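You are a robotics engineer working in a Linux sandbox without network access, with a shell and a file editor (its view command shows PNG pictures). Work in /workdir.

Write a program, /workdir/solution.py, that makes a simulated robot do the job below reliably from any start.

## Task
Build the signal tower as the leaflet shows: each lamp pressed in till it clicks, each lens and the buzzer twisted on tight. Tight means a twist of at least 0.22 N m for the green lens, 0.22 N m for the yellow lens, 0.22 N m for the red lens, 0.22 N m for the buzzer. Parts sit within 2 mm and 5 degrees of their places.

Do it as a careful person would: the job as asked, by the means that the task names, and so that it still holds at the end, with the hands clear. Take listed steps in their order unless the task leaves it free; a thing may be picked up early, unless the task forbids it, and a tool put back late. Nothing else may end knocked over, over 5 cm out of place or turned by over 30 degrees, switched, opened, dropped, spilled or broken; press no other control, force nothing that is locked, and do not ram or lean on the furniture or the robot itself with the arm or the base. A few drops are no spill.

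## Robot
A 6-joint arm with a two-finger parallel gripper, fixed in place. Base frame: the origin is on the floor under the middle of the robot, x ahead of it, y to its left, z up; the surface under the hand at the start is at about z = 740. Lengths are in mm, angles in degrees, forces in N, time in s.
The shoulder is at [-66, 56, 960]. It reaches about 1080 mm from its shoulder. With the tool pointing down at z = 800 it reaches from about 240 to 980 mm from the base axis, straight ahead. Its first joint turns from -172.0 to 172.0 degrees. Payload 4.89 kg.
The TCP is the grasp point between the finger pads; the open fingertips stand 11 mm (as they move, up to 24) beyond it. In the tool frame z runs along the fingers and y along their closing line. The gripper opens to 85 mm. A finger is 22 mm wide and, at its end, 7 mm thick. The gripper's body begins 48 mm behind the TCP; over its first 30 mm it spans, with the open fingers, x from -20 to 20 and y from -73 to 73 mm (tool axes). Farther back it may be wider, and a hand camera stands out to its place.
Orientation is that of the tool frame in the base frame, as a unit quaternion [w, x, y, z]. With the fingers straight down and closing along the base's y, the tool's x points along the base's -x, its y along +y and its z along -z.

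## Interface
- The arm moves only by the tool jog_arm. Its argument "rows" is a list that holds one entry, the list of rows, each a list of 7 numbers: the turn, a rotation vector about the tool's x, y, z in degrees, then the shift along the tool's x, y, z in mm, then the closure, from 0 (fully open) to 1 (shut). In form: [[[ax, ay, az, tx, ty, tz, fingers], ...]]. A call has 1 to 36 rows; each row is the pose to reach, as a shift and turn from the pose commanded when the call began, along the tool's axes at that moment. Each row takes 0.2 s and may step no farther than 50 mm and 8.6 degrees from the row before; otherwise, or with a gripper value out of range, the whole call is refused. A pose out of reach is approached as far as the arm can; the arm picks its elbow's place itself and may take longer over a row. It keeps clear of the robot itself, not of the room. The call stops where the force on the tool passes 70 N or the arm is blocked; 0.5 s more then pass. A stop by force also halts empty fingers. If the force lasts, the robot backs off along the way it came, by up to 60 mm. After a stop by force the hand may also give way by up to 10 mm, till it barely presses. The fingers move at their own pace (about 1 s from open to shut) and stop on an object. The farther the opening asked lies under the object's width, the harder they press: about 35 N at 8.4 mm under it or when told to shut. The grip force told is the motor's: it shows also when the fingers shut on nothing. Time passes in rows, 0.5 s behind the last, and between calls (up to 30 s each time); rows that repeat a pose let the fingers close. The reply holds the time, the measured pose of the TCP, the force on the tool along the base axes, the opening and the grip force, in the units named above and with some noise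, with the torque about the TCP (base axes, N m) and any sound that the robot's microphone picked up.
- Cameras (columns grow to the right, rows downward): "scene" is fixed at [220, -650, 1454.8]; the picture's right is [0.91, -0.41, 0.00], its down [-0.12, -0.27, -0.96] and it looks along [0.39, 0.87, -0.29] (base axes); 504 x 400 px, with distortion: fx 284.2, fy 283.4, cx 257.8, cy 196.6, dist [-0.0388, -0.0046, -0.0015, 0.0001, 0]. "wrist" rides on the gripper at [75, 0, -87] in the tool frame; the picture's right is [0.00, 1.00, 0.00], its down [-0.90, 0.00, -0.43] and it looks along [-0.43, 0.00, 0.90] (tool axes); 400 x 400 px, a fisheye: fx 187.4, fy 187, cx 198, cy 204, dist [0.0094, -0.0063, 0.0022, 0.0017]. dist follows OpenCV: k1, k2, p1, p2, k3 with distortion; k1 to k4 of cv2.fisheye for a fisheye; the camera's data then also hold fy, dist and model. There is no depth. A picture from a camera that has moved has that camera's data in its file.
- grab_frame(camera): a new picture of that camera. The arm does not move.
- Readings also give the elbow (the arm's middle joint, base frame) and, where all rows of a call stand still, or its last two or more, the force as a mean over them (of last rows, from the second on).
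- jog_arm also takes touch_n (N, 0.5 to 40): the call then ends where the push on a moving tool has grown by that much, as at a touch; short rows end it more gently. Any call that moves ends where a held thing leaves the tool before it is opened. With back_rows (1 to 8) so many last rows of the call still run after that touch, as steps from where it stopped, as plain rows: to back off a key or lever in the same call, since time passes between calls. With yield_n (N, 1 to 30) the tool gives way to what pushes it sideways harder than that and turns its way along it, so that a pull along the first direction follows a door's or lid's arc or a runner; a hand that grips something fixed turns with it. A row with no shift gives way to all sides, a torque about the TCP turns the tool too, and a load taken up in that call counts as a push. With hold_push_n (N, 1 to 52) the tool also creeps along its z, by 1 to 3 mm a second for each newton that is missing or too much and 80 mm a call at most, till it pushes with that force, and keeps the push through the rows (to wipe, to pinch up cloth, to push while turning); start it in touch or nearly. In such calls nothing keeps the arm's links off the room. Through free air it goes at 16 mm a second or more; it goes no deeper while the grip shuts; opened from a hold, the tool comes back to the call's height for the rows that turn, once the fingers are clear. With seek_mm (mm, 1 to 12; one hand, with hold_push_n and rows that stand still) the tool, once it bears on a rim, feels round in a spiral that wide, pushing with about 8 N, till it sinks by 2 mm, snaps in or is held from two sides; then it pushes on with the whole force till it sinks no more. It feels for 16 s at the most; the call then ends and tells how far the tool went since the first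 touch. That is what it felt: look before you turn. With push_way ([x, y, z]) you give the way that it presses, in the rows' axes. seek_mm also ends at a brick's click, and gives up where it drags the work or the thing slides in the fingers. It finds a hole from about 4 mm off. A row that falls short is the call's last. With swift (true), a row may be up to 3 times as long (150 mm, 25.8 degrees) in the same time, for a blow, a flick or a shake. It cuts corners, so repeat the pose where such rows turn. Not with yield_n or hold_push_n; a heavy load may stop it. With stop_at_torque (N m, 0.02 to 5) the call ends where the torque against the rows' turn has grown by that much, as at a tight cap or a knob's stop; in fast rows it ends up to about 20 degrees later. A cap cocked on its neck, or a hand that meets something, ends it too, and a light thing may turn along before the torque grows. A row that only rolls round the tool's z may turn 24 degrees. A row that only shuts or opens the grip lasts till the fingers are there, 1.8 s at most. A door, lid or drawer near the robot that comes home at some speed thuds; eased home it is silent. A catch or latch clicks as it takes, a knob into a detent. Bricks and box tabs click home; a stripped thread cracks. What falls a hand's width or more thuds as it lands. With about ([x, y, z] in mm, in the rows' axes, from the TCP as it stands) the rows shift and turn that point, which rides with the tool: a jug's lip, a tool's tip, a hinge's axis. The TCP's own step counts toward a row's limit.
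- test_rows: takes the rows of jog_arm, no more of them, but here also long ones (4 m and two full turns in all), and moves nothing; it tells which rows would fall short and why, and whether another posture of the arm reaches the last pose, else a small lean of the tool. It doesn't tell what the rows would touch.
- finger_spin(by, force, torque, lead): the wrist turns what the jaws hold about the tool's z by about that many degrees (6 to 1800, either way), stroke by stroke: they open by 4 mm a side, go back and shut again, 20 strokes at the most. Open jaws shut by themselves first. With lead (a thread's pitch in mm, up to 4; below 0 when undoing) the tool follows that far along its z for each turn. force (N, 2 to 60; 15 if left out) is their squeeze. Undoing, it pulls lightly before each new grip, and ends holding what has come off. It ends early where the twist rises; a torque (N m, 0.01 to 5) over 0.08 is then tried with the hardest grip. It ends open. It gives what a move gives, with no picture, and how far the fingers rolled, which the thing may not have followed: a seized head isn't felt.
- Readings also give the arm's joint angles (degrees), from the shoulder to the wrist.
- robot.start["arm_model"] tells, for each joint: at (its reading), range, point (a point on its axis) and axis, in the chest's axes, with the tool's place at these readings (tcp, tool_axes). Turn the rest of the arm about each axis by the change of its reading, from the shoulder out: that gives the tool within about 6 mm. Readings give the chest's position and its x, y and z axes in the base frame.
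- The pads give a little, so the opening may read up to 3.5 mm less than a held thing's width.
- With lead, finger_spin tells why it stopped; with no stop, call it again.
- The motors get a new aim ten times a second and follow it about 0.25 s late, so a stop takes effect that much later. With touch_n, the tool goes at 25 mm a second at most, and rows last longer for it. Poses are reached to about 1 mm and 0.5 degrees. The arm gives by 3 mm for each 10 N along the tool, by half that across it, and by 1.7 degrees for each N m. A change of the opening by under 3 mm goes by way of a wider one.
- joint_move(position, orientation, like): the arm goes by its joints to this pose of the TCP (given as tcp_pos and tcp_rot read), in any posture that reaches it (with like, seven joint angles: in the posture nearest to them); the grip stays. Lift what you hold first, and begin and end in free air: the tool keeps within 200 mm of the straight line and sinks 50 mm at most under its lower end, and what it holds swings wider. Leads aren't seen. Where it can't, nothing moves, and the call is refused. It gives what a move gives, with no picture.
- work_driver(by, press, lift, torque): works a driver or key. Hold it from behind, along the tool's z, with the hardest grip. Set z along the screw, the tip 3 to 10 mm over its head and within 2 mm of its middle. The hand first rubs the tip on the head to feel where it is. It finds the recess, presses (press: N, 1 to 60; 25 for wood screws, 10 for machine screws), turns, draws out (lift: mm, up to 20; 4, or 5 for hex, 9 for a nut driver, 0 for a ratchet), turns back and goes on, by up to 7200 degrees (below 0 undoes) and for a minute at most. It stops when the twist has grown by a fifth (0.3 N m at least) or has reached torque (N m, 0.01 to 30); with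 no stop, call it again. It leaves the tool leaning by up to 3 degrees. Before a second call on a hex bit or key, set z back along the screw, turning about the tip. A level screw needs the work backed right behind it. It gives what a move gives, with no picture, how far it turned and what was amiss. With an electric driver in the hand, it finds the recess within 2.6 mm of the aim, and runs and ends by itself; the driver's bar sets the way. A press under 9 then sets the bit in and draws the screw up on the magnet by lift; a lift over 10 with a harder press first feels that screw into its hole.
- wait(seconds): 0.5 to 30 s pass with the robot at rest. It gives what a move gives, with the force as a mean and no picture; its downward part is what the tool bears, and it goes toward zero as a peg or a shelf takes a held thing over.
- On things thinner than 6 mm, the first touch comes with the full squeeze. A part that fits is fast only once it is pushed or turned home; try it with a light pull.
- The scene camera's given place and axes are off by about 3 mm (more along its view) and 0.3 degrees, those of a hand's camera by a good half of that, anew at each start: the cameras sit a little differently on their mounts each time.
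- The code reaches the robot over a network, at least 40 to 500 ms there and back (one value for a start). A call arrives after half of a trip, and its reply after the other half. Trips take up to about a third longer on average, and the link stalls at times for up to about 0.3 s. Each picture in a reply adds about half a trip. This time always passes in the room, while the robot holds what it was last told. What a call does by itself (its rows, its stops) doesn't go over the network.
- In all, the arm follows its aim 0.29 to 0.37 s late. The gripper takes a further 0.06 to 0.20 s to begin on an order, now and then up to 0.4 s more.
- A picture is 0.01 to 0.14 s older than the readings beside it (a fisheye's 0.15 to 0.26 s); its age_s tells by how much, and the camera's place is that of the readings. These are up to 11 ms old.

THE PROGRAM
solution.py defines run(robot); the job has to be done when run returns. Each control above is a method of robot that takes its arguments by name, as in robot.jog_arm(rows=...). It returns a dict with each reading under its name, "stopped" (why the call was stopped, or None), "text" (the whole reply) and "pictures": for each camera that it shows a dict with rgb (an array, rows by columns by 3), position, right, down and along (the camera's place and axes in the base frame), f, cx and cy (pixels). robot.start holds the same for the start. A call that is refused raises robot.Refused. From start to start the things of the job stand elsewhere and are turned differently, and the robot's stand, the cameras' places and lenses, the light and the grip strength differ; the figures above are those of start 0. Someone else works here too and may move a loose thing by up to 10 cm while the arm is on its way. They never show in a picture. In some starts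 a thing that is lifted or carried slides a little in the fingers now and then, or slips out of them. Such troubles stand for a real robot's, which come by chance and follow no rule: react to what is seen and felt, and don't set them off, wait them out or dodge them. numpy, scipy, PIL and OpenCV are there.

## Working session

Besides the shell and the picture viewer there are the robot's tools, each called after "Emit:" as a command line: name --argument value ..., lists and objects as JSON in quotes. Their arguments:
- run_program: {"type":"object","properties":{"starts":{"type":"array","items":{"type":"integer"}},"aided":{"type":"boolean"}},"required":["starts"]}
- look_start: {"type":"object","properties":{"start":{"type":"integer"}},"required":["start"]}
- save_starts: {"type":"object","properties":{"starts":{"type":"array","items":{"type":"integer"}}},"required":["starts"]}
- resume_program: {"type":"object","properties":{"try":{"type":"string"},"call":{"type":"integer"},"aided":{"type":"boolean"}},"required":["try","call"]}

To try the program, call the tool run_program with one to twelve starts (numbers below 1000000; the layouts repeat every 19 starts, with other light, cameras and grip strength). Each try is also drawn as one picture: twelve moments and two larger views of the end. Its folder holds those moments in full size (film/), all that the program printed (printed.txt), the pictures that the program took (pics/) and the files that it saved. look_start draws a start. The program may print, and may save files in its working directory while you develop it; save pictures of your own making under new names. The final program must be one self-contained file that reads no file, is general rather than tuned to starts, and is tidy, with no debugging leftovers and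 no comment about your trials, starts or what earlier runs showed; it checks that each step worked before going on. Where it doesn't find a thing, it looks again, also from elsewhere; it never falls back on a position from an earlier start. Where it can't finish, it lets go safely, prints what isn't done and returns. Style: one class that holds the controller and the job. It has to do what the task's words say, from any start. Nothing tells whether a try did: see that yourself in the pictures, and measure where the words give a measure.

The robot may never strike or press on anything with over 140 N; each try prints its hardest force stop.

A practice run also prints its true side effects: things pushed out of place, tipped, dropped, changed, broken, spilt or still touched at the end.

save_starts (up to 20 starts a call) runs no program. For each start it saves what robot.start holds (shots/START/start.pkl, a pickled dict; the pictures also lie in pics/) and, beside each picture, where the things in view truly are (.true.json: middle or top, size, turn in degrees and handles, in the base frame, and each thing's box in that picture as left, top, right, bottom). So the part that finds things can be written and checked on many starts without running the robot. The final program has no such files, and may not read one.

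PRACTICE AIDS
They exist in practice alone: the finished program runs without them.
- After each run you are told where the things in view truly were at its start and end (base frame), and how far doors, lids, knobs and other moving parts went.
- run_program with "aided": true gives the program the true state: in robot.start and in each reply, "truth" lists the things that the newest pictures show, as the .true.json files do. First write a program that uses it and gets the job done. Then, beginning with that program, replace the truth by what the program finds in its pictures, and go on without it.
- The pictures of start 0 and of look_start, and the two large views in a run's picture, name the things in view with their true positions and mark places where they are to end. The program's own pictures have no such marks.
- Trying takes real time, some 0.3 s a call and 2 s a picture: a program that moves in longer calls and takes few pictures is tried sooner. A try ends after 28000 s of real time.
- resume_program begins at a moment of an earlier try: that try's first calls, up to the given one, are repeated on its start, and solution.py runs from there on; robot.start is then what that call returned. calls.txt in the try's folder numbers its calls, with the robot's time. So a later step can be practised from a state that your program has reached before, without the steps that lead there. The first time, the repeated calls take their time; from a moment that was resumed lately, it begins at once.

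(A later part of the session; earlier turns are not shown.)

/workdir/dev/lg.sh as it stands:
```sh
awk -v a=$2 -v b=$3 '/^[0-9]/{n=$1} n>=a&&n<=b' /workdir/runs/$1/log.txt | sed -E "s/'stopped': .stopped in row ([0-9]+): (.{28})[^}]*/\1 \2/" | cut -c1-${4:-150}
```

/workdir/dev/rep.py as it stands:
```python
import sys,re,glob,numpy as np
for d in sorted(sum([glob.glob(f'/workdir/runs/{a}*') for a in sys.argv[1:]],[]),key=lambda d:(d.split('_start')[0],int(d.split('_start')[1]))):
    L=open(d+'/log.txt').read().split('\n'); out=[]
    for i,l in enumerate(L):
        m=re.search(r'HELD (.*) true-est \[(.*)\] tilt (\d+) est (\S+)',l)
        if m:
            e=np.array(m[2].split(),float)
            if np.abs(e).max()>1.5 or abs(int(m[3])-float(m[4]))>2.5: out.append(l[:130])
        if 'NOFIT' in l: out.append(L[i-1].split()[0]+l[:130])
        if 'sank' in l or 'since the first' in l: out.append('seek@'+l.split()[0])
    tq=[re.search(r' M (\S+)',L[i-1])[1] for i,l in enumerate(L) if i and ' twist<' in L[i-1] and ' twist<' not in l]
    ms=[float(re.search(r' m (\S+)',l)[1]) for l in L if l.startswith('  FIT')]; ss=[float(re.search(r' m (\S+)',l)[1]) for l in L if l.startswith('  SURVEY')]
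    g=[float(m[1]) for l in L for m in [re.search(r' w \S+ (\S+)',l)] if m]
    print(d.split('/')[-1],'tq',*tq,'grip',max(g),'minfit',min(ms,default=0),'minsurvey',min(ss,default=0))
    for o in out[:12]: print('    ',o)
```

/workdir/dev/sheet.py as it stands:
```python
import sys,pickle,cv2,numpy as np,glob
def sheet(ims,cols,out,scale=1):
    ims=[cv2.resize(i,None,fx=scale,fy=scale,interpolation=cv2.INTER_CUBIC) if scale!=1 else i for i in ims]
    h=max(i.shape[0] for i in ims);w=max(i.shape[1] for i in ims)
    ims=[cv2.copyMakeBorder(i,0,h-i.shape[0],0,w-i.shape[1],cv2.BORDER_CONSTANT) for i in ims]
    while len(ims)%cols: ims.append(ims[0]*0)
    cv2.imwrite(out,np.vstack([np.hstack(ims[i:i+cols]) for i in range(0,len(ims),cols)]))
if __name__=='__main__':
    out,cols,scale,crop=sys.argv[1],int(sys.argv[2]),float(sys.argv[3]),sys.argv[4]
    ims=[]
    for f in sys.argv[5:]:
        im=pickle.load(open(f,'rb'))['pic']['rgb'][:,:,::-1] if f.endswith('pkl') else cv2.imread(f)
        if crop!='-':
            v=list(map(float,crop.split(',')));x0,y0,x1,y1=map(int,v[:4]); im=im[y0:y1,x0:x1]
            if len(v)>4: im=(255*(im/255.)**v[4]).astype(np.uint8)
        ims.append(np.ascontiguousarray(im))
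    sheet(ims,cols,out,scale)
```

```bash
cd /workdir/dev; sed -i "s/' twist<'/' twist_by<'/g" rep.py; sh lg.sh 019_start7 40 53; echo; sh lg.sh 019_start7 80 108 | grep -v "survey\|SURVEY [yrb]"; echo;  sh lg.sh 019_start7 146 160 | grep -v "survey\|SURVEY [yrb]"; cd ../runs/019_start7; python3 ../../dev/sheet.py ../../view/a.png 3 1 0,0,400,330 x_040.pkl x_043.pkl x_050.pkl x_070.pkl x_275.pkl ../017_start9/x_109.pkl
```

```text
40 PIC pick<take 
  FIT green lens [674.  210.1 766. ]  d 1.6 m 0.97 [1.  0.1 0. ] 0
41 t84 set_fingers<pick [672.3, 209.7, 784.0] y19.2 l0.2 F [-0.1, -0.0, -0.1] M 0.0 w 50.0 21.2 
42 t88 travel<lower_onto [677.9, 383.7, 918.6] y51.7 l0.1 F [-0.4, -0.6, 0.2] M 0.01 w 50.0 21.7 
43 PIC lower_onto<mount HELD green lens true-est [ 7.7  0.3 13.6] tilt 38 est 0.2
44 t90 lower_onto<mount [677.6, 384.4, 899.5] y51.7 l0.2 F [-0.4, 0.4, -1.1] M 0.0 w 50.0 21.7 {2 the force on the tool change}
45 t91 lower_onto<mount [678.3, 384.1, 898.4] y51.7 l0.1 F [-1.2, -0.7, 0.2] M -0.02 w 50.0 21.8 {5 the force on the tool change}
46 t109 lower_onto<mount [674.0, 389.2, 894.8] y51.7 l0.3 F [-0.1, -0.6, 7.3] M 0.02 w 50.0 21.2 {'the tool went since the first touch': [-4.4, 5.1, -
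47 t111 back_off [674.0, 389.2, 903.2] y51.7 l0.1 F [0.0, 0.1, -0.3] M -0.01 w 50.0 21.2 
48 t113 back_off [674.1, 389.4, 948.1] y51.7 l0.1 F [-0.2, -0.1, -0.6] M -0.01 w 50.0 21.1 
  SETDOWN green lens
49 t116 travel<set_down [650.2, 251.7, 859.3] y53.2 l0.1 F [0.1, 0.3, -0.9] M 0.0 w 50.0 21.0 
50 PIC set_down<back_off HELD green lens true-est [12.2 -0.1  2.3] tilt 90 est 0.1
51 t120 set_down<back_off [650.8, 252.6, 798.2] y53.2 l0.1 F [0.1, -0.0, -0.5] M 0.01 w 50.0 22.1 
52 t123 set_down<back_off [649.7, 249.8, 782.7] y53.2 l0.1 F [-0.3, 0.2, 0.0] M 0.02 w 50.0 21.8 {13 the force on the tool change}
53 t124 set_fingers<let_go [649.7, 249.8, 782.7] y53.2 l0.1 F [0.1, 0.0, 0.0] M -0.03 w 68.3 0.0 

80 t190 settle<pick [496.0, 418.2, 784.0] y43.9 l0.3 F [-0.1, 0.1, -0.1] M 0.02 w 68.0 0.0 
81 PIC pick<take 
  FIT green lens [497.3 419.3 766. ]  d 1.8 m 0.97 [0.3 1.3 0. ] 0
82 t192 set_fingers<pick [496.0, 418.2, 784.1] y43.9 l0.4 F [0.1, -0.1, 0.0] M 0.0 w 50.1 21.1 
83 t195 travel<lower_onto [655.5, 386.9, 913.4] y50.8 l0.3 F [0.5, 0.7, -0.7] M -0.02 w 0.0 16.1 {14 the held thing left the tool}
84 t197 set_fingers<back_off [654.2, 387.7, 914.0] y50.9 l0.3 F [-0.0, 0.1, -0.0] M -0.04 w 14.7 0.0 
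85 t199 back_off [653.8, 386.9, 958.2] y50.9 l0.3 F [0.1, -0.1, 0.2] M 0.0 w 14.7 0.0 
  SURVEY green lens [638. 292. 765.] [0.71 0.7  0.  ] m 0.91 [-0.4  0.1  0. ] 90
92 t223 travel<look_down_on [741.9, 285.4, 828.9] y22.7 l0.3 F [-0.0, 0.1, 0.1] M -0.02 w 35.5 0.0 
93 PIC look_down_on<measure 
  FIT yellow lamp [672.5 256.9 749. ] [ 0.51 -0.86  0.  ] d 0.0 m 0.92 [-1.6  0.   0. ] 90
94 t230 travel<pick [675.2, 249.1, 839.4] y120.6 l34.7 F [-0.0, 0.2, 0.2] M -0.02 w 35.5 0.1 
95 PIC pick<fetch 
  FIT yellow lamp [672.  257.6 749. ] [ 0.53 -0.85  0.  ] d 0.8 m 0.94 [-2.1  0.7  0. ] 90
96 t234 pick<fetch [676.1, 251.2, 768.3] y121.4 l35.1 F [0.0, 0.0, 0.1] M 0.01 w 35.5 0.0 
97 t235 settle<pick [676.6, 249.9, 768.3] y121.3 l35.1 F [-0.2, 0.3, 0.1] M -0.02 w 35.5 0.1 
98 PIC pick<fetch 
  FIT yellow lamp [669.5 261.1 749. ] [ 0.56 -0.83  0.  ] d 5.2 m 0.81 [-4.9  4.1  0. ] 90
99 t238 set_fingers<pick [676.7, 249.9, 768.5] y121.4 l35.1 F [0.1, 0.1, 0.2] M 0.0 w 17.7 21.7 
  SETDOWN yellow lamp
100 t240 back_off [677.2, 250.6, 779.5] y121.4 l35.0 F [-0.2, -0.3, -0.2] M 0.03 w 17.7 22.3 
101 t242 back_off [676.9, 251.4, 825.3] y121.1 l35.4 F [-0.3, -0.2, 0.2] M 0.02 w 17.7 21.8 
  SETDOWN yellow lamp
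102 t247 travel<set_down [479.2, 425.1, 845.2] y164.0 l54.8 F [0.1, -0.2, -0.3] M -0.01 w 17.7 21.9 
103 PIC set_down<back_off HELD yellow lamp true-est [0.1 0.5 0.2] tilt 1 est 0.2
104 t251 set_down<back_off [478.9, 425.9, 787.1] y164.0 l54.8 F [-0.4, 0.1, -0.1] M -0.01 w 17.7 21.7 
105 t254 set_down<back_off [478.0, 426.4, 772.8] y163.8 l54.9 F [-0.1, -0.1, 0.4] M 0.01 w 17.7 21.7 {14 the force on the tool change}
106 t256 set_fingers<let_go [478.0, 426.4, 772.8] y163.8 l54.9 F [-0.2, -0.2, 0.2] M 0.0 w 36.1 0.0 
107 t258 let_go<set_down [477.6, 426.1, 816.9] y163.8 l54.9 F [-0.1, 0.1, -0.0] M -0.02 w 36.1 0.0 

146 t354 settle<pick [640.7, 253.1, 784.0] y23.5 l0.2 F [0.1, 0.2, 0.2] M 0.01 w 68.1 0.0 
147 PIC pick<take 
  FIT green lens [642.4 253.5 766. ]  d 1.7 m 0.97 [1.4 0.5 0. ] 0
148 t356 set_fingers<pick [640.8, 253.1, 784.1] y23.5 l0.2 F [0.1, -0.2, 0.2] M 0.03 w 50.1 21.5 
149 t359 travel<lower_onto [660.9, 325.3, 907.9] y38.5 l0.2 F [-0.1, 0.3, -1.1] M 0.0 w 0.0 16.6 {12 the held thing left the tool}
150 t361 set_fingers<back_off [661.2, 323.4, 908.3] y38.5 l0.4 F [0.1, 0.0, 0.0] M 0.0 w 14.9 0.0 
151 t363 back_off [661.0, 323.7, 952.4] y38.5 l0.4 F [-0.2, -0.3, 0.2] M 0.0 w 14.9 0.0 
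  SURVEY green lens [641. 252. 766.] [0. 0. 1.] m 0.91 [-0.3 -1.1  0. ] 0
158 t386 travel<look_down_on [708.6, 282.5, 843.8] y23.2 l0.3 F [0.3, -0.2, -0.3] M -0.03 w 68.0 0.0 
159 PIC look_down_on<measure 
  FIT green lens [640.5 253.  766. ]  d 0.0 m 0.99 [-0.5 -0.   0. ] 0
160 t388 travel<pick [641.1, 252.4, 831.4] y23.7 l0.1 F [-0.2, -0.1, 0.1] M -0.01 w 68.0 0.0 
```

View /workdir/view/a.png

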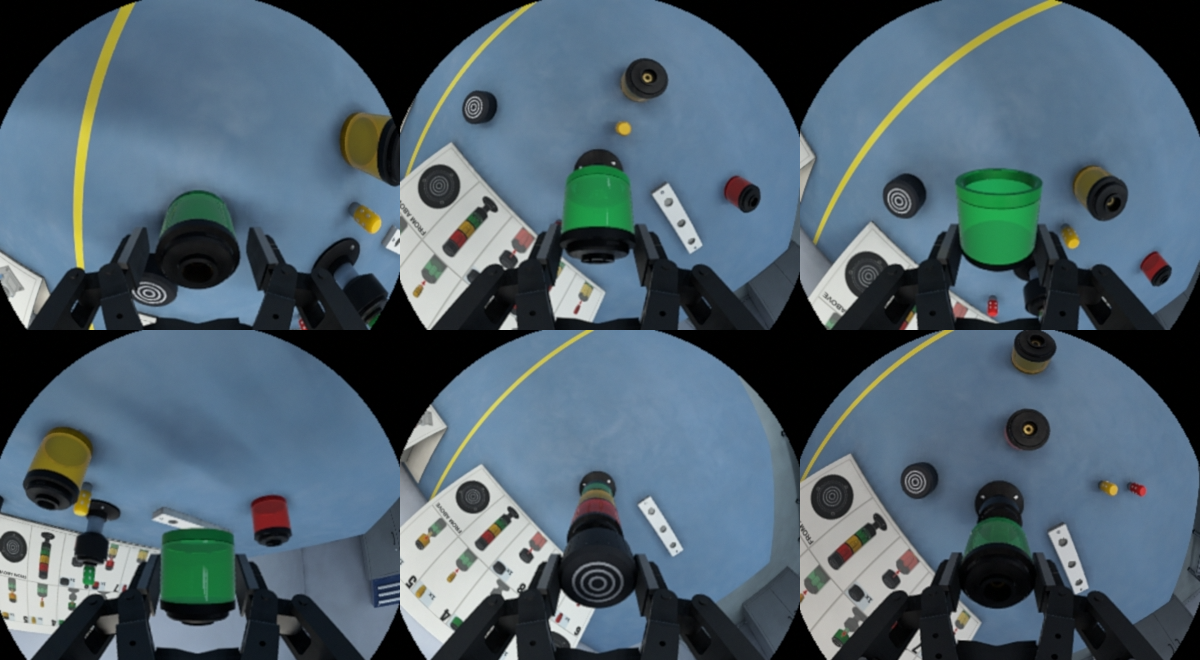

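```bash
cd /workdir/dev && cat p1_vision.py
```

```text
"""Builds the signal tower: green, yellow and red lamp, each under its lens, then the buzzer.

Lengths are in mm, angles in degrees, forces in N and torques in N m.
"""
from types import SimpleNamespace

import cv2
import numpy as np
from scipy import ndimage, optimize
from scipy.spatial.transform import Rotation

TABLE = 740.0
SEAT = TABLE + 75.0  # where the first lamp and the first lens sit
STOREY = 48.0
UP = np.array([0.0, 0.0, 1.0])
FLAT = np.array([1.0, 1.0, 0.0])
CAMERA = np.array([75.0, 0.0, -87.0])
FULL_OPENING = 85.0

STEPS = ("green lamp", "green lens", "yellow lamp", "yellow lens", "red lamp", "red lens", "buzzer")
CHANNELS = ("green", "yellow", "red", "dark", "table", "light")

# What each kind of surface shows in the CHANNELS; ANY where that is left open.
ANY = np.nan
LOOKS = {
    "green": (1, 0, 0, 0, ANY, ANY),
    "yellow": (0, 1, 0, 0, ANY, ANY),
    "red": (0, 0, 1, 0, ANY, ANY),
    "dark": (0, 0, 0, 1, ANY, ANY),
    "hollow": (0, 0, 0, 1, ANY, 0),
    "rings": (0, 0, 0, ANY, ANY, 1),
    "contact": (0, 0, 0, ANY, 0, ANY),
    "any": (ANY, ANY, ANY, ANY, 0, ANY),
}

# Each part is a stack of convex sections round its axis: (look, [(height, radius), ...]).
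# "own" stands for the part's colour.
SHAPES = {
    "lamp": [("contact", [(-0.1, 5)]),
             ("any", [(0, 7.5), (12, 7.5)]),
             ("own", [(12, 8.8), (34, 8.8), (37, 7)])],
    "lens": [("any", [(-0.1, 23)]),
             ("own", [(0, 25), (41, 25)]),
             ("dark", [(41, 25), (48, 25)]),
             ("dark", [(48, 20.5), (55, 20.5)]),
             ("any", [(55, 10.5), (58, 10.5)])],
    "buzzer": [("hollow", [(-0.1, 16)]),
               ("dark", [(0, 25), (25, 25), (28, 22.5)]),
               ("rings", [(28.1, 16.5)])],
    "base": [("dark", [(0, 35), (5, 35)]),
             ("dark", [(5, 15), (14, 15)]),
             ("any", [(14, 12.5), (44, 12.5)]),
             ("dark", [(44, 21), (48, 25), (75, 25)]),
             ("dark", [(75, 20.5), (82, 20.5)]),
             ("any", [(82, 10.5), (85, 10.5)])],
}
HEIGHT = {"lamp": 37.0, "lens": 58.0, "buzzer": 28.0, "base": 85.0}
RADIUS = {"lamp": 9.0, "lens": 25.0, "buzzer": 25.0, "base": 25.0}
WAIST = {"lamp": 24.5, "lens": 26.0, "buzzer": 14.0, "base": 60.0}  # height of the body's middle
TAPE_WIDTH = 11.0
GOOD_MATCH = 0.7
CELL = 3.0  # of the maps of the table


# ---------------------------------------------------------------- geometry

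def unit(v):
    return v / (np.linalg.norm(v, axis=-1, keepdims=True) + 1e-12)


def heading(angle):
    return np.array([np.cos(np.radians(angle)), np.sin(np.radians(angle)), 0.0])


def angle_of(v):
    return float(np.degrees(np.arctan2(v[1], v[0])))


def turn(vector):
    return Rotation.from_rotvec(vector, degrees=True).as_matrix()


def turn_between(a, b):
    """Rotation vector from orientation a to b, in a's axes."""
    return Rotation.from_matrix(a.T @ b).as_rotvec(degrees=True)


def tool_axes(yaw, lean=0.0):
    """Fingers down, the camera facing along yaw; a positive lean points the fingers that way."""
    return np.column_stack([-heading(yaw), heading(yaw + 90), -UP]) @ turn([0, -lean, 0])


def at_height(point, z):
    return np.array([point[0], point[1], z])


def make_part(name, middle, axis=UP):
    """A part with the middle of its body at a point; the axis runs from its foot to its top."""
    kind = name.split()[-1]
    return SimpleNamespace(name=name, kind=kind, colour=name.split()[0], middle=middle, axis=axis,
                           foot=middle - WAIST[kind] * axis)


def on_table(name, place, axis=UP):
    """A part that stands, lies or stands on its head on the table."""
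    kind = name.split()[-1]
    height = {1: WAIST[kind], 0: RADIUS[kind], -1: HEIGHT[kind] - WAIST[kind]}[round(axis[2])]
    return make_part(name, at_height(place, TABLE + height), axis)


def is_upright(part):
    return part.axis[2] > 0.5


def is_lying(part):
    return abs(part.axis[2]) < 0.5


def is_on_tower(part):
    return part.middle[2] > SEAT


def circles(part, profile, count=20):
    """Points on the circles (height, radius) round a part's axis."""
    across = unit(np.cross(part.axis, UP if abs(part.axis[2]) < 0.6 else heading(0)))
    angles = np.linspace(0, 2 * np.pi, count, endpoint=False)[:, None]
    ring = np.cos(angles) * across + np.sin(angles) * np.cross(part.axis, across)
    return np.concatenate([part.foot + height * part.axis + radius * ring for height, radius in profile])


def fingertip(opening):
    """How far the fingertips stand beyond the TCP; they swing on links of 57 mm."""
    return np.sqrt(57 ** 2 - (opening / 2 - 6) ** 2) - 33


def block(front, back):
    """Points that fill the space between two rectangles (z, x from, x to, y from, y to)."""
    def spread(a, b):
        return np.linspace(a, b, int(np.max(np.abs(np.subtract(b, a))) / 12) + 2)
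    return np.array([(x, y, z) for z, x0, x1, y0, y1 in spread(front, back)
                     for x in spread(x0, x1) for y in spread(y0, y1)])


def gripper_blocks(opening):
    """Fingers, their links and the palm, in the tool frame."""
    half, tip = opening / 2, fingertip(opening)
    side = [block((tip, -11, 11, half, half + 12), (tip - 40, -14, 14, half, half + 16)),
            block((tip - 40, -19, 19, half, half + 34), (-92, -20, 20, 0, 64 + opening / 12))]
    return side + [b * [1, -1, 1] for b in side] + [block((-48, -20, 20, -42, 42), (-92, -20, 20, -42, 42))]


def corner_distance(a, b):
    """Distance from a solid, given the distances beyond two of its faces; negative inside."""
    return np.hypot(np.maximum(a, 0), np.maximum(b, 0)) + np.minimum(np.maximum(a, b), 0)


# The camera, its bracket, the plug opposite and the gripper's round body, in the tool frame.
HAND_BOXES = [block((-79, 66, 100, -16, 16), (-117, 66, 100, -16, 16)),
              block((-102, 38, 66, -6, 6), (-126, 38, 66, -6, 6)),
              block((-79, -56, -32, -20, 20), (-123, -56, -32, -20, 20)),
              np.array([38 * heading(angle) - back * UP for angle in range(0, 360, 15) for back in range(90, 190, 16)])]


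# ---------------------------------------------------------------- pictures

def ramp(x, low, high):
    return np.clip((x - low) / (high - low), 0, 1)


def project(view, points):
    """Pixels at which points of the base frame show."""
    local = (points - view.position) @ view.axes.T
    k = view.dist
    off_axis = np.hypot(local[..., 0], local[..., 1]) + 1e-9
    angle = np.arctan2(off_axis, local[..., 2])
    if view.fisheye:
        radius = angle * np.polyval([k[3], k[2], k[1], k[0], 1], angle ** 2)
    else:
        slope = np.tan(np.minimum(angle, 1.05))
        radius = np.where(angle < 1.05, slope * np.polyval([k[1], k[0], 1], slope ** 2), 9)
    return local[..., :2] * (radius / off_axis)[..., None] * view.focal + view.centre


def sample(view, image, points):
    """An image's values where a grid of points shows in it."""
    pixels = project(view, points).astype(np.float32)
    return cv2.remap(image, pixels[..., 0], pixels[..., 1], cv2.INTER_LINEAR)


def table_grid(centre, half, cell=CELL):
    steps = np.arange(-half, half + 1, cell)
    x, y = np.meshgrid(centre[0] + steps, centre[1] + steps, indexing="ij")
    return np.dstack([x, y, np.full(x.shape, TABLE)])


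def bare_table(views, grid):
    """The cells in which any view shows the table top."""
    return np.max([sample(view, view.table, grid) for view in views], axis=0) > 0.7


def wide_patches(mask, radius):
    """The parts of a mask into which a disc fits."""
    core = CELL * ndimage.distance_transform_edt(mask) > radius
    return core.any() & (CELL * ndimage.distance_transform_edt(~core) <= radius + CELL)


def find_tape(view, yellow):
    """The pixels along the yellow tape lines on the table."""
    grid = table_grid(view.position, 480)
    marked = sample(view, yellow * view.valid, grid) > 0.5
    labels, _ = ndimage.label(marked & ~wide_patches(marked, 13), np.ones((3, 3)))
    tape = np.zeros(yellow.shape, np.uint8)
    for label, box in enumerate(ndimage.find_objects(labels), 1):
        if CELL * np.hypot(*labels[box].shape) > 90:
            dx, dy, x, y = cv2.fitLine(np.float32(grid[labels == label][:, :2]), cv2.DIST_L1, 0, 0.01, 0.01)[:, 0]
            line = [x, y, TABLE] + np.arange(-500, 501, 20)[:, None] * [dx, dy, 0]
            across = TAPE_WIDTH / 2 * np.array([-dy, dx, 0])
            cv2.fillPoly(tape, [project(view, np.r_[line + across, line[::-1] - across]).round().astype(np.int32)], 1)
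    return cv2.dilate(tape, np.ones((3, 3), np.uint8))


def with_edges(core, tint):
    """A colour's share in its plain pixels and in the mixed ones round them."""
    level = cv2.dilate(core * tint, np.ones((5, 5), np.uint8))
    return ramp(level, 4, 9) * ramp(tint / np.maximum(level, 1), 0.2, 0.7)


def make_view(picture, shift=0.0, hidden=()):
    """A picture with its camera and, for each pixel, how well it fits each of CHANNELS."""
    view = SimpleNamespace(
        position=np.array(picture["position"]) + shift, dist=picture.get("dist", np.zeros(5)),
        axes=np.array([picture["right"], picture["down"], picture["along"]]),
        focal=np.array([picture["f"], picture.get("fy", picture["f"])]),
        centre=np.array([picture["cx"], picture["cy"]]), fisheye=picture.get("model") == "fisheye")
    rgb = cv2.GaussianBlur(np.asarray(picture["rgb"], np.float32), (0, 0), 0.5)
    valid = np.ones(rgb.shape[:2], np.uint8)
    if view.fisheye:
        rows, columns = np.indices(valid.shape)
        valid[np.hypot(columns - view.centre[0], rows - view.centre[1]) > 1.1 * view.focal[0]] = 0
    for points in hidden:
        cv2.fillConvexPoly(valid, cv2.convexHull(project(view, points).round().astype(np.int32)), 0)
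    view.valid = cv2.erode(valid, np.ones((7, 7), np.uint8)).astype(np.float32)

    # The blue table top is the reference for brightness and colour cast.
    hue, saturation, value = cv2.split(cv2.cvtColor(rgb, cv2.COLOR_RGB2HSV))
    blue = (abs(hue - 212) < 20) & (saturation > 0.3) & (value > 70)
    if blue.sum() > 2000:
        rgb = rgb * np.float32([100, 135, 175]) / np.median(rgb[blue], axis=0)
    r, g, b = cv2.split(rgb)
    scale = rgb.max(axis=2) + 25
    tint = g - 0.533 * r - 0.467 * b  # nought for the table and for all greys
    green = ramp((g - np.maximum(r, 0.5 * r + 0.55 * b)) / scale, 0.06, 0.22)
    yellow = ramp((np.minimum(r, g) - b) / scale, 0.05, 0.25) * (1 - green)
    red = ramp(-tint / scale, 0.05, 0.11) * ramp(r - g, 2, 10)
    green, yellow, red = with_edges(green, tint), with_edges(yellow, tint), with_edges(red, -tint)
    plain = np.clip(1 - 2 * (green + yellow + red), 0, 1)
    table = plain * ramp((b - r) / scale, 0.21, 0.29) * ramp(b, 55, 85)
    fringe = (1 - cv2.erode(plain, np.ones((5, 5), np.uint8))) * ramp(g, 65, 90)
    dark = plain * (1 - fringe) * (1 - ramp(b - r, 22, 50)) * (1 - ramp(b, 100, 140))
    light = cv2.dilate(ramp(r, 65, 90), np.ones((5, 5), np.uint8))
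    view.colours = np.dstack([green, yellow, red, dark, table, light])
    view.tape = find_tape(view, yellow)
    view.table = np.maximum(table, view.tape * yellow) * view.valid
    view.rgb = rgb
    return view


def own_channels(name):
    """The colours in which a part stands out."""
    return [CHANNELS.index(colour) for colour in name.split()[:-1] + ["dark"] * ("lamp" not in name)]


def paint(view, part, pixels, seen, canvas):
    """Draws a part over a canvas of pixels; also gives each pixel's distance from its outline."""
    level = (view.position - part.foot) @ part.axis
    outside = np.full(len(pixels), np.inf)
    far_to_near = sorted(SHAPES[part.kind], key=lambda s: -abs(np.clip(level, s[1][0][0], s[1][-1][0]) - level))
    for look, profile in far_to_near:
        corners = cv2.convexHull(project(view, circles(part, profile)).astype(np.float32))[:, 0]
        normals = unit(np.roll(corners, -1, axis=0) - corners)[:, ::-1] * np.float32([1, -1])
        distance = (normals @ pixels.T - (normals * corners).sum(axis=1)[:, None]).max(axis=0)
        cover = 0.5 - 0.5 * np.tanh(distance)[:, None]
        wanted = np.float32(LOOKS[part.colour if look == "own" else look])
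        canvas = canvas + cover * (np.where(np.isnan(wanted), seen, wanted) - canvas)
        outside = np.minimum(outside, distance)
    return canvas, outside


def bounds(view, part, margin):
    pixels = project(view, circles(part, [ring for _, profile in SHAPES[part.kind] for ring in profile], 12))
    margin = 2 + margin * view.focal[0] / np.linalg.norm(part.middle - view.position)
    return (pixels.min(axis=0) - margin).astype(int), (pixels.max(axis=0) + margin).astype(int) + 2


def cut_patch(view, part, others):
    """The pixels round a part, with what the other parts put behind it and in front of it."""
    low, high = np.maximum(bounds(view, part, 10), 0)
    rows, columns = np.nonzero(view.valid[low[1]:high[1], low[0]:high[0]])
    pixels = np.column_stack([columns + low[0], rows + low[1]])
    seen = view.colours[pixels[:, 1], pixels[:, 0]]
    behind, keep = seen.copy(), np.ones(len(seen), bool)
    for channel in own_channels(part.name):
        behind[:, channel] *= view.tape[pixels[:, 1], pixels[:, 0]] * (CHANNELS[channel] == "yellow")
    pixels = pixels.astype(np.float32)
    for other in sorted(others, key=lambda o: -np.linalg.norm(o.middle - view.position)):
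        other_low, other_high = bounds(view, other, 0)
        if len(seen) and (other_low < high).all() and (other_high > low).all():
            behind, outside = paint(view, other, pixels, seen, behind)
            if np.linalg.norm(other.middle - view.position) < np.linalg.norm(part.middle - view.position):
                keep &= outside > 1
    return SimpleNamespace(view=view, pixels=pixels[keep], seen=seen[keep], behind=behind[keep])


def cut_patches(views, part, others):
    return [patch for patch in (cut_patch(view, part, others) for view in views) if len(patch.pixels)]


def differences(part, patches):
    """By how much the drawn part and the pictures differ, pixel by pixel."""
    return np.concatenate([[0]] + [(paint(p.view, part, p.pixels, p.seen, p.behind)[0] - p.seen).ravel() for p in patches])


def match(part, views, others):
    """1 if the pictures show a part just as it is drawn, 0 if they show bare table there."""
    wrong = wrong_if_absent = 3.0
    for patch in cut_patches(views, part, others):
        drawn, outside = paint(patch.view, part, patch.pixels, patch.seen, patch.behind)
        wrong += ((drawn - patch.seen)[outside < 3] ** 2).sum()
        bare = patch.behind.copy()
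        bare[:, CHANNELS.index("table")] = 1
        wrong_if_absent += ((paint(patch.view, part, patch.pixels, bare, bare)[0] - bare) ** 2).sum()
    return 1 - wrong / wrong_if_absent


def slid(part, change):
    """A part shifted along x and y and turned about the vertical."""
    return make_part(part.name, part.middle + change * FLAT, turn(4 * change[2] * UP) @ part.axis)


def fit(part, views, others):
    """Slides a part till its drawing agrees with the pictures."""
    patches = cut_patches(views, part, others)
    for _ in range(16):
        difference = differences(part, patches)
        slopes = np.array([differences(slid(part, 0.2 * e), patches) - difference for e in np.eye(3)]) / 0.2
        step = np.clip(-np.linalg.solve(slopes @ slopes.T + 0.05 * np.eye(3), slopes @ difference), -4, 4)
        part = slid(part, step)
        if np.abs(step).max() < 0.03:
            break
    part.match = match(part, views, others)
    return part


def solid_places(views, grid, height, channels, radius):
    """Middles of the patches, at a height over the open table, that show the given colours in every view."""
    points = grid + height * UP
    agreed, count = ~wide_patches(~bare_table(views, grid), 55), 0
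    for view in views:
        valid = sample(view, view.valid, points) > 0.5
        colour = sample(view, view.colours[..., channels].sum(axis=2), points)
        markings = cv2.morphologyEx(colour, cv2.MORPH_CLOSE, np.ones((7, 7))) * (1 - sample(view, view.table, points))
        agreed &= ~valid | (np.maximum(colour, markings) > 0.3)
        count = count + valid
    agreed = ndimage.binary_fill_holes(agreed & (count >= min(2, len(views))))
    depth = ndimage.gaussian_filter(CELL * ndimage.distance_transform_edt(agreed), 0.7)
    peaks = (depth >= radius) & (depth == ndimage.maximum_filter(depth, 7))
    labels, number = ndimage.label(peaks, np.ones((3, 3)))
    return [grid[labels == label].mean(axis=0) for label in range(1, number + 1)]


def fallen_poses(name, place):
    return [on_table(name, place, axis) for axis in [-UP] + [heading(angle) for angle in range(0, 360, 30)]]


def guesses(name, views, grid, fallen):
    """Poses in which a part might be."""
    kind = name.split()[-1]
    height = {"lamp": 10 if fallen else 24, "lens": 25, "buzzer": 14, "base": 60}[kind]
    places = solid_places(views, grid, height, own_channels(name), 0.35 * RADIUS[kind])
    return [pose for place in places for pose in (fallen_poses(name, place) if fallen else [on_table(name, place)])]


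def overlap(a, b):
    return np.linalg.norm((a.middle - b.middle)[:2]) < 0.75 * (RADIUS[a.kind] + RADIUS[b.kind])


def has_table_round(part, views):
    """Tells a real part from its print on the leaflet."""
    ring = circles(on_table(part.name, part.middle), [(0, RADIUS[part.kind] + 18)])[None]
    return np.max([sample(view, view.table, ring) for view in views], axis=0).mean() > 0.35


def best_fit(candidates, views, others):
    """The candidate pose that, once fitted, explains the pictures best."""
    candidates = [c for c in candidates if has_table_round(c, views) and not any(overlap(c, o) for o in others)]
    candidates.sort(key=lambda c: -match(c, views, others))
    fits = [fit(c, views, others) for c in candidates[:3]]
    fits = [f for f in fits if not any(overlap(f, o) for o in others)]
    return max(fits, key=lambda f: f.match, default=None)


def find_parts(names, views, grid, known):
    """The named parts that the views show on the table, the plainest ones first."""
    upright = {name: guesses(name, views, grid, False) for name in names}
    first = [best_fit(upright[name], views, known) for name in names]
    found = {}
    for part in sorted(filter(None, first), key=lambda p: -p.match):
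        if part.match > GOOD_MATCH and not any(overlap(part, other) for other in found.values()):
            found[part.name] = part
    for name in sorted(names, key=lambda n: n not in found):
        others = known + [part for part in found.values() if part.name != name]
        part = best_fit([found.pop(name)] if name in found else upright[name], views, others)
        if name != "base" and (part is None or part.match < 0.9):
            fallen = best_fit(guesses(name, views, grid, True), views, others)
            if fallen and (part is None or fallen.match > part.match + 0.04):
                part = fallen
        if part and part.match > GOOD_MATCH:
            found[name] = part
    return found
```

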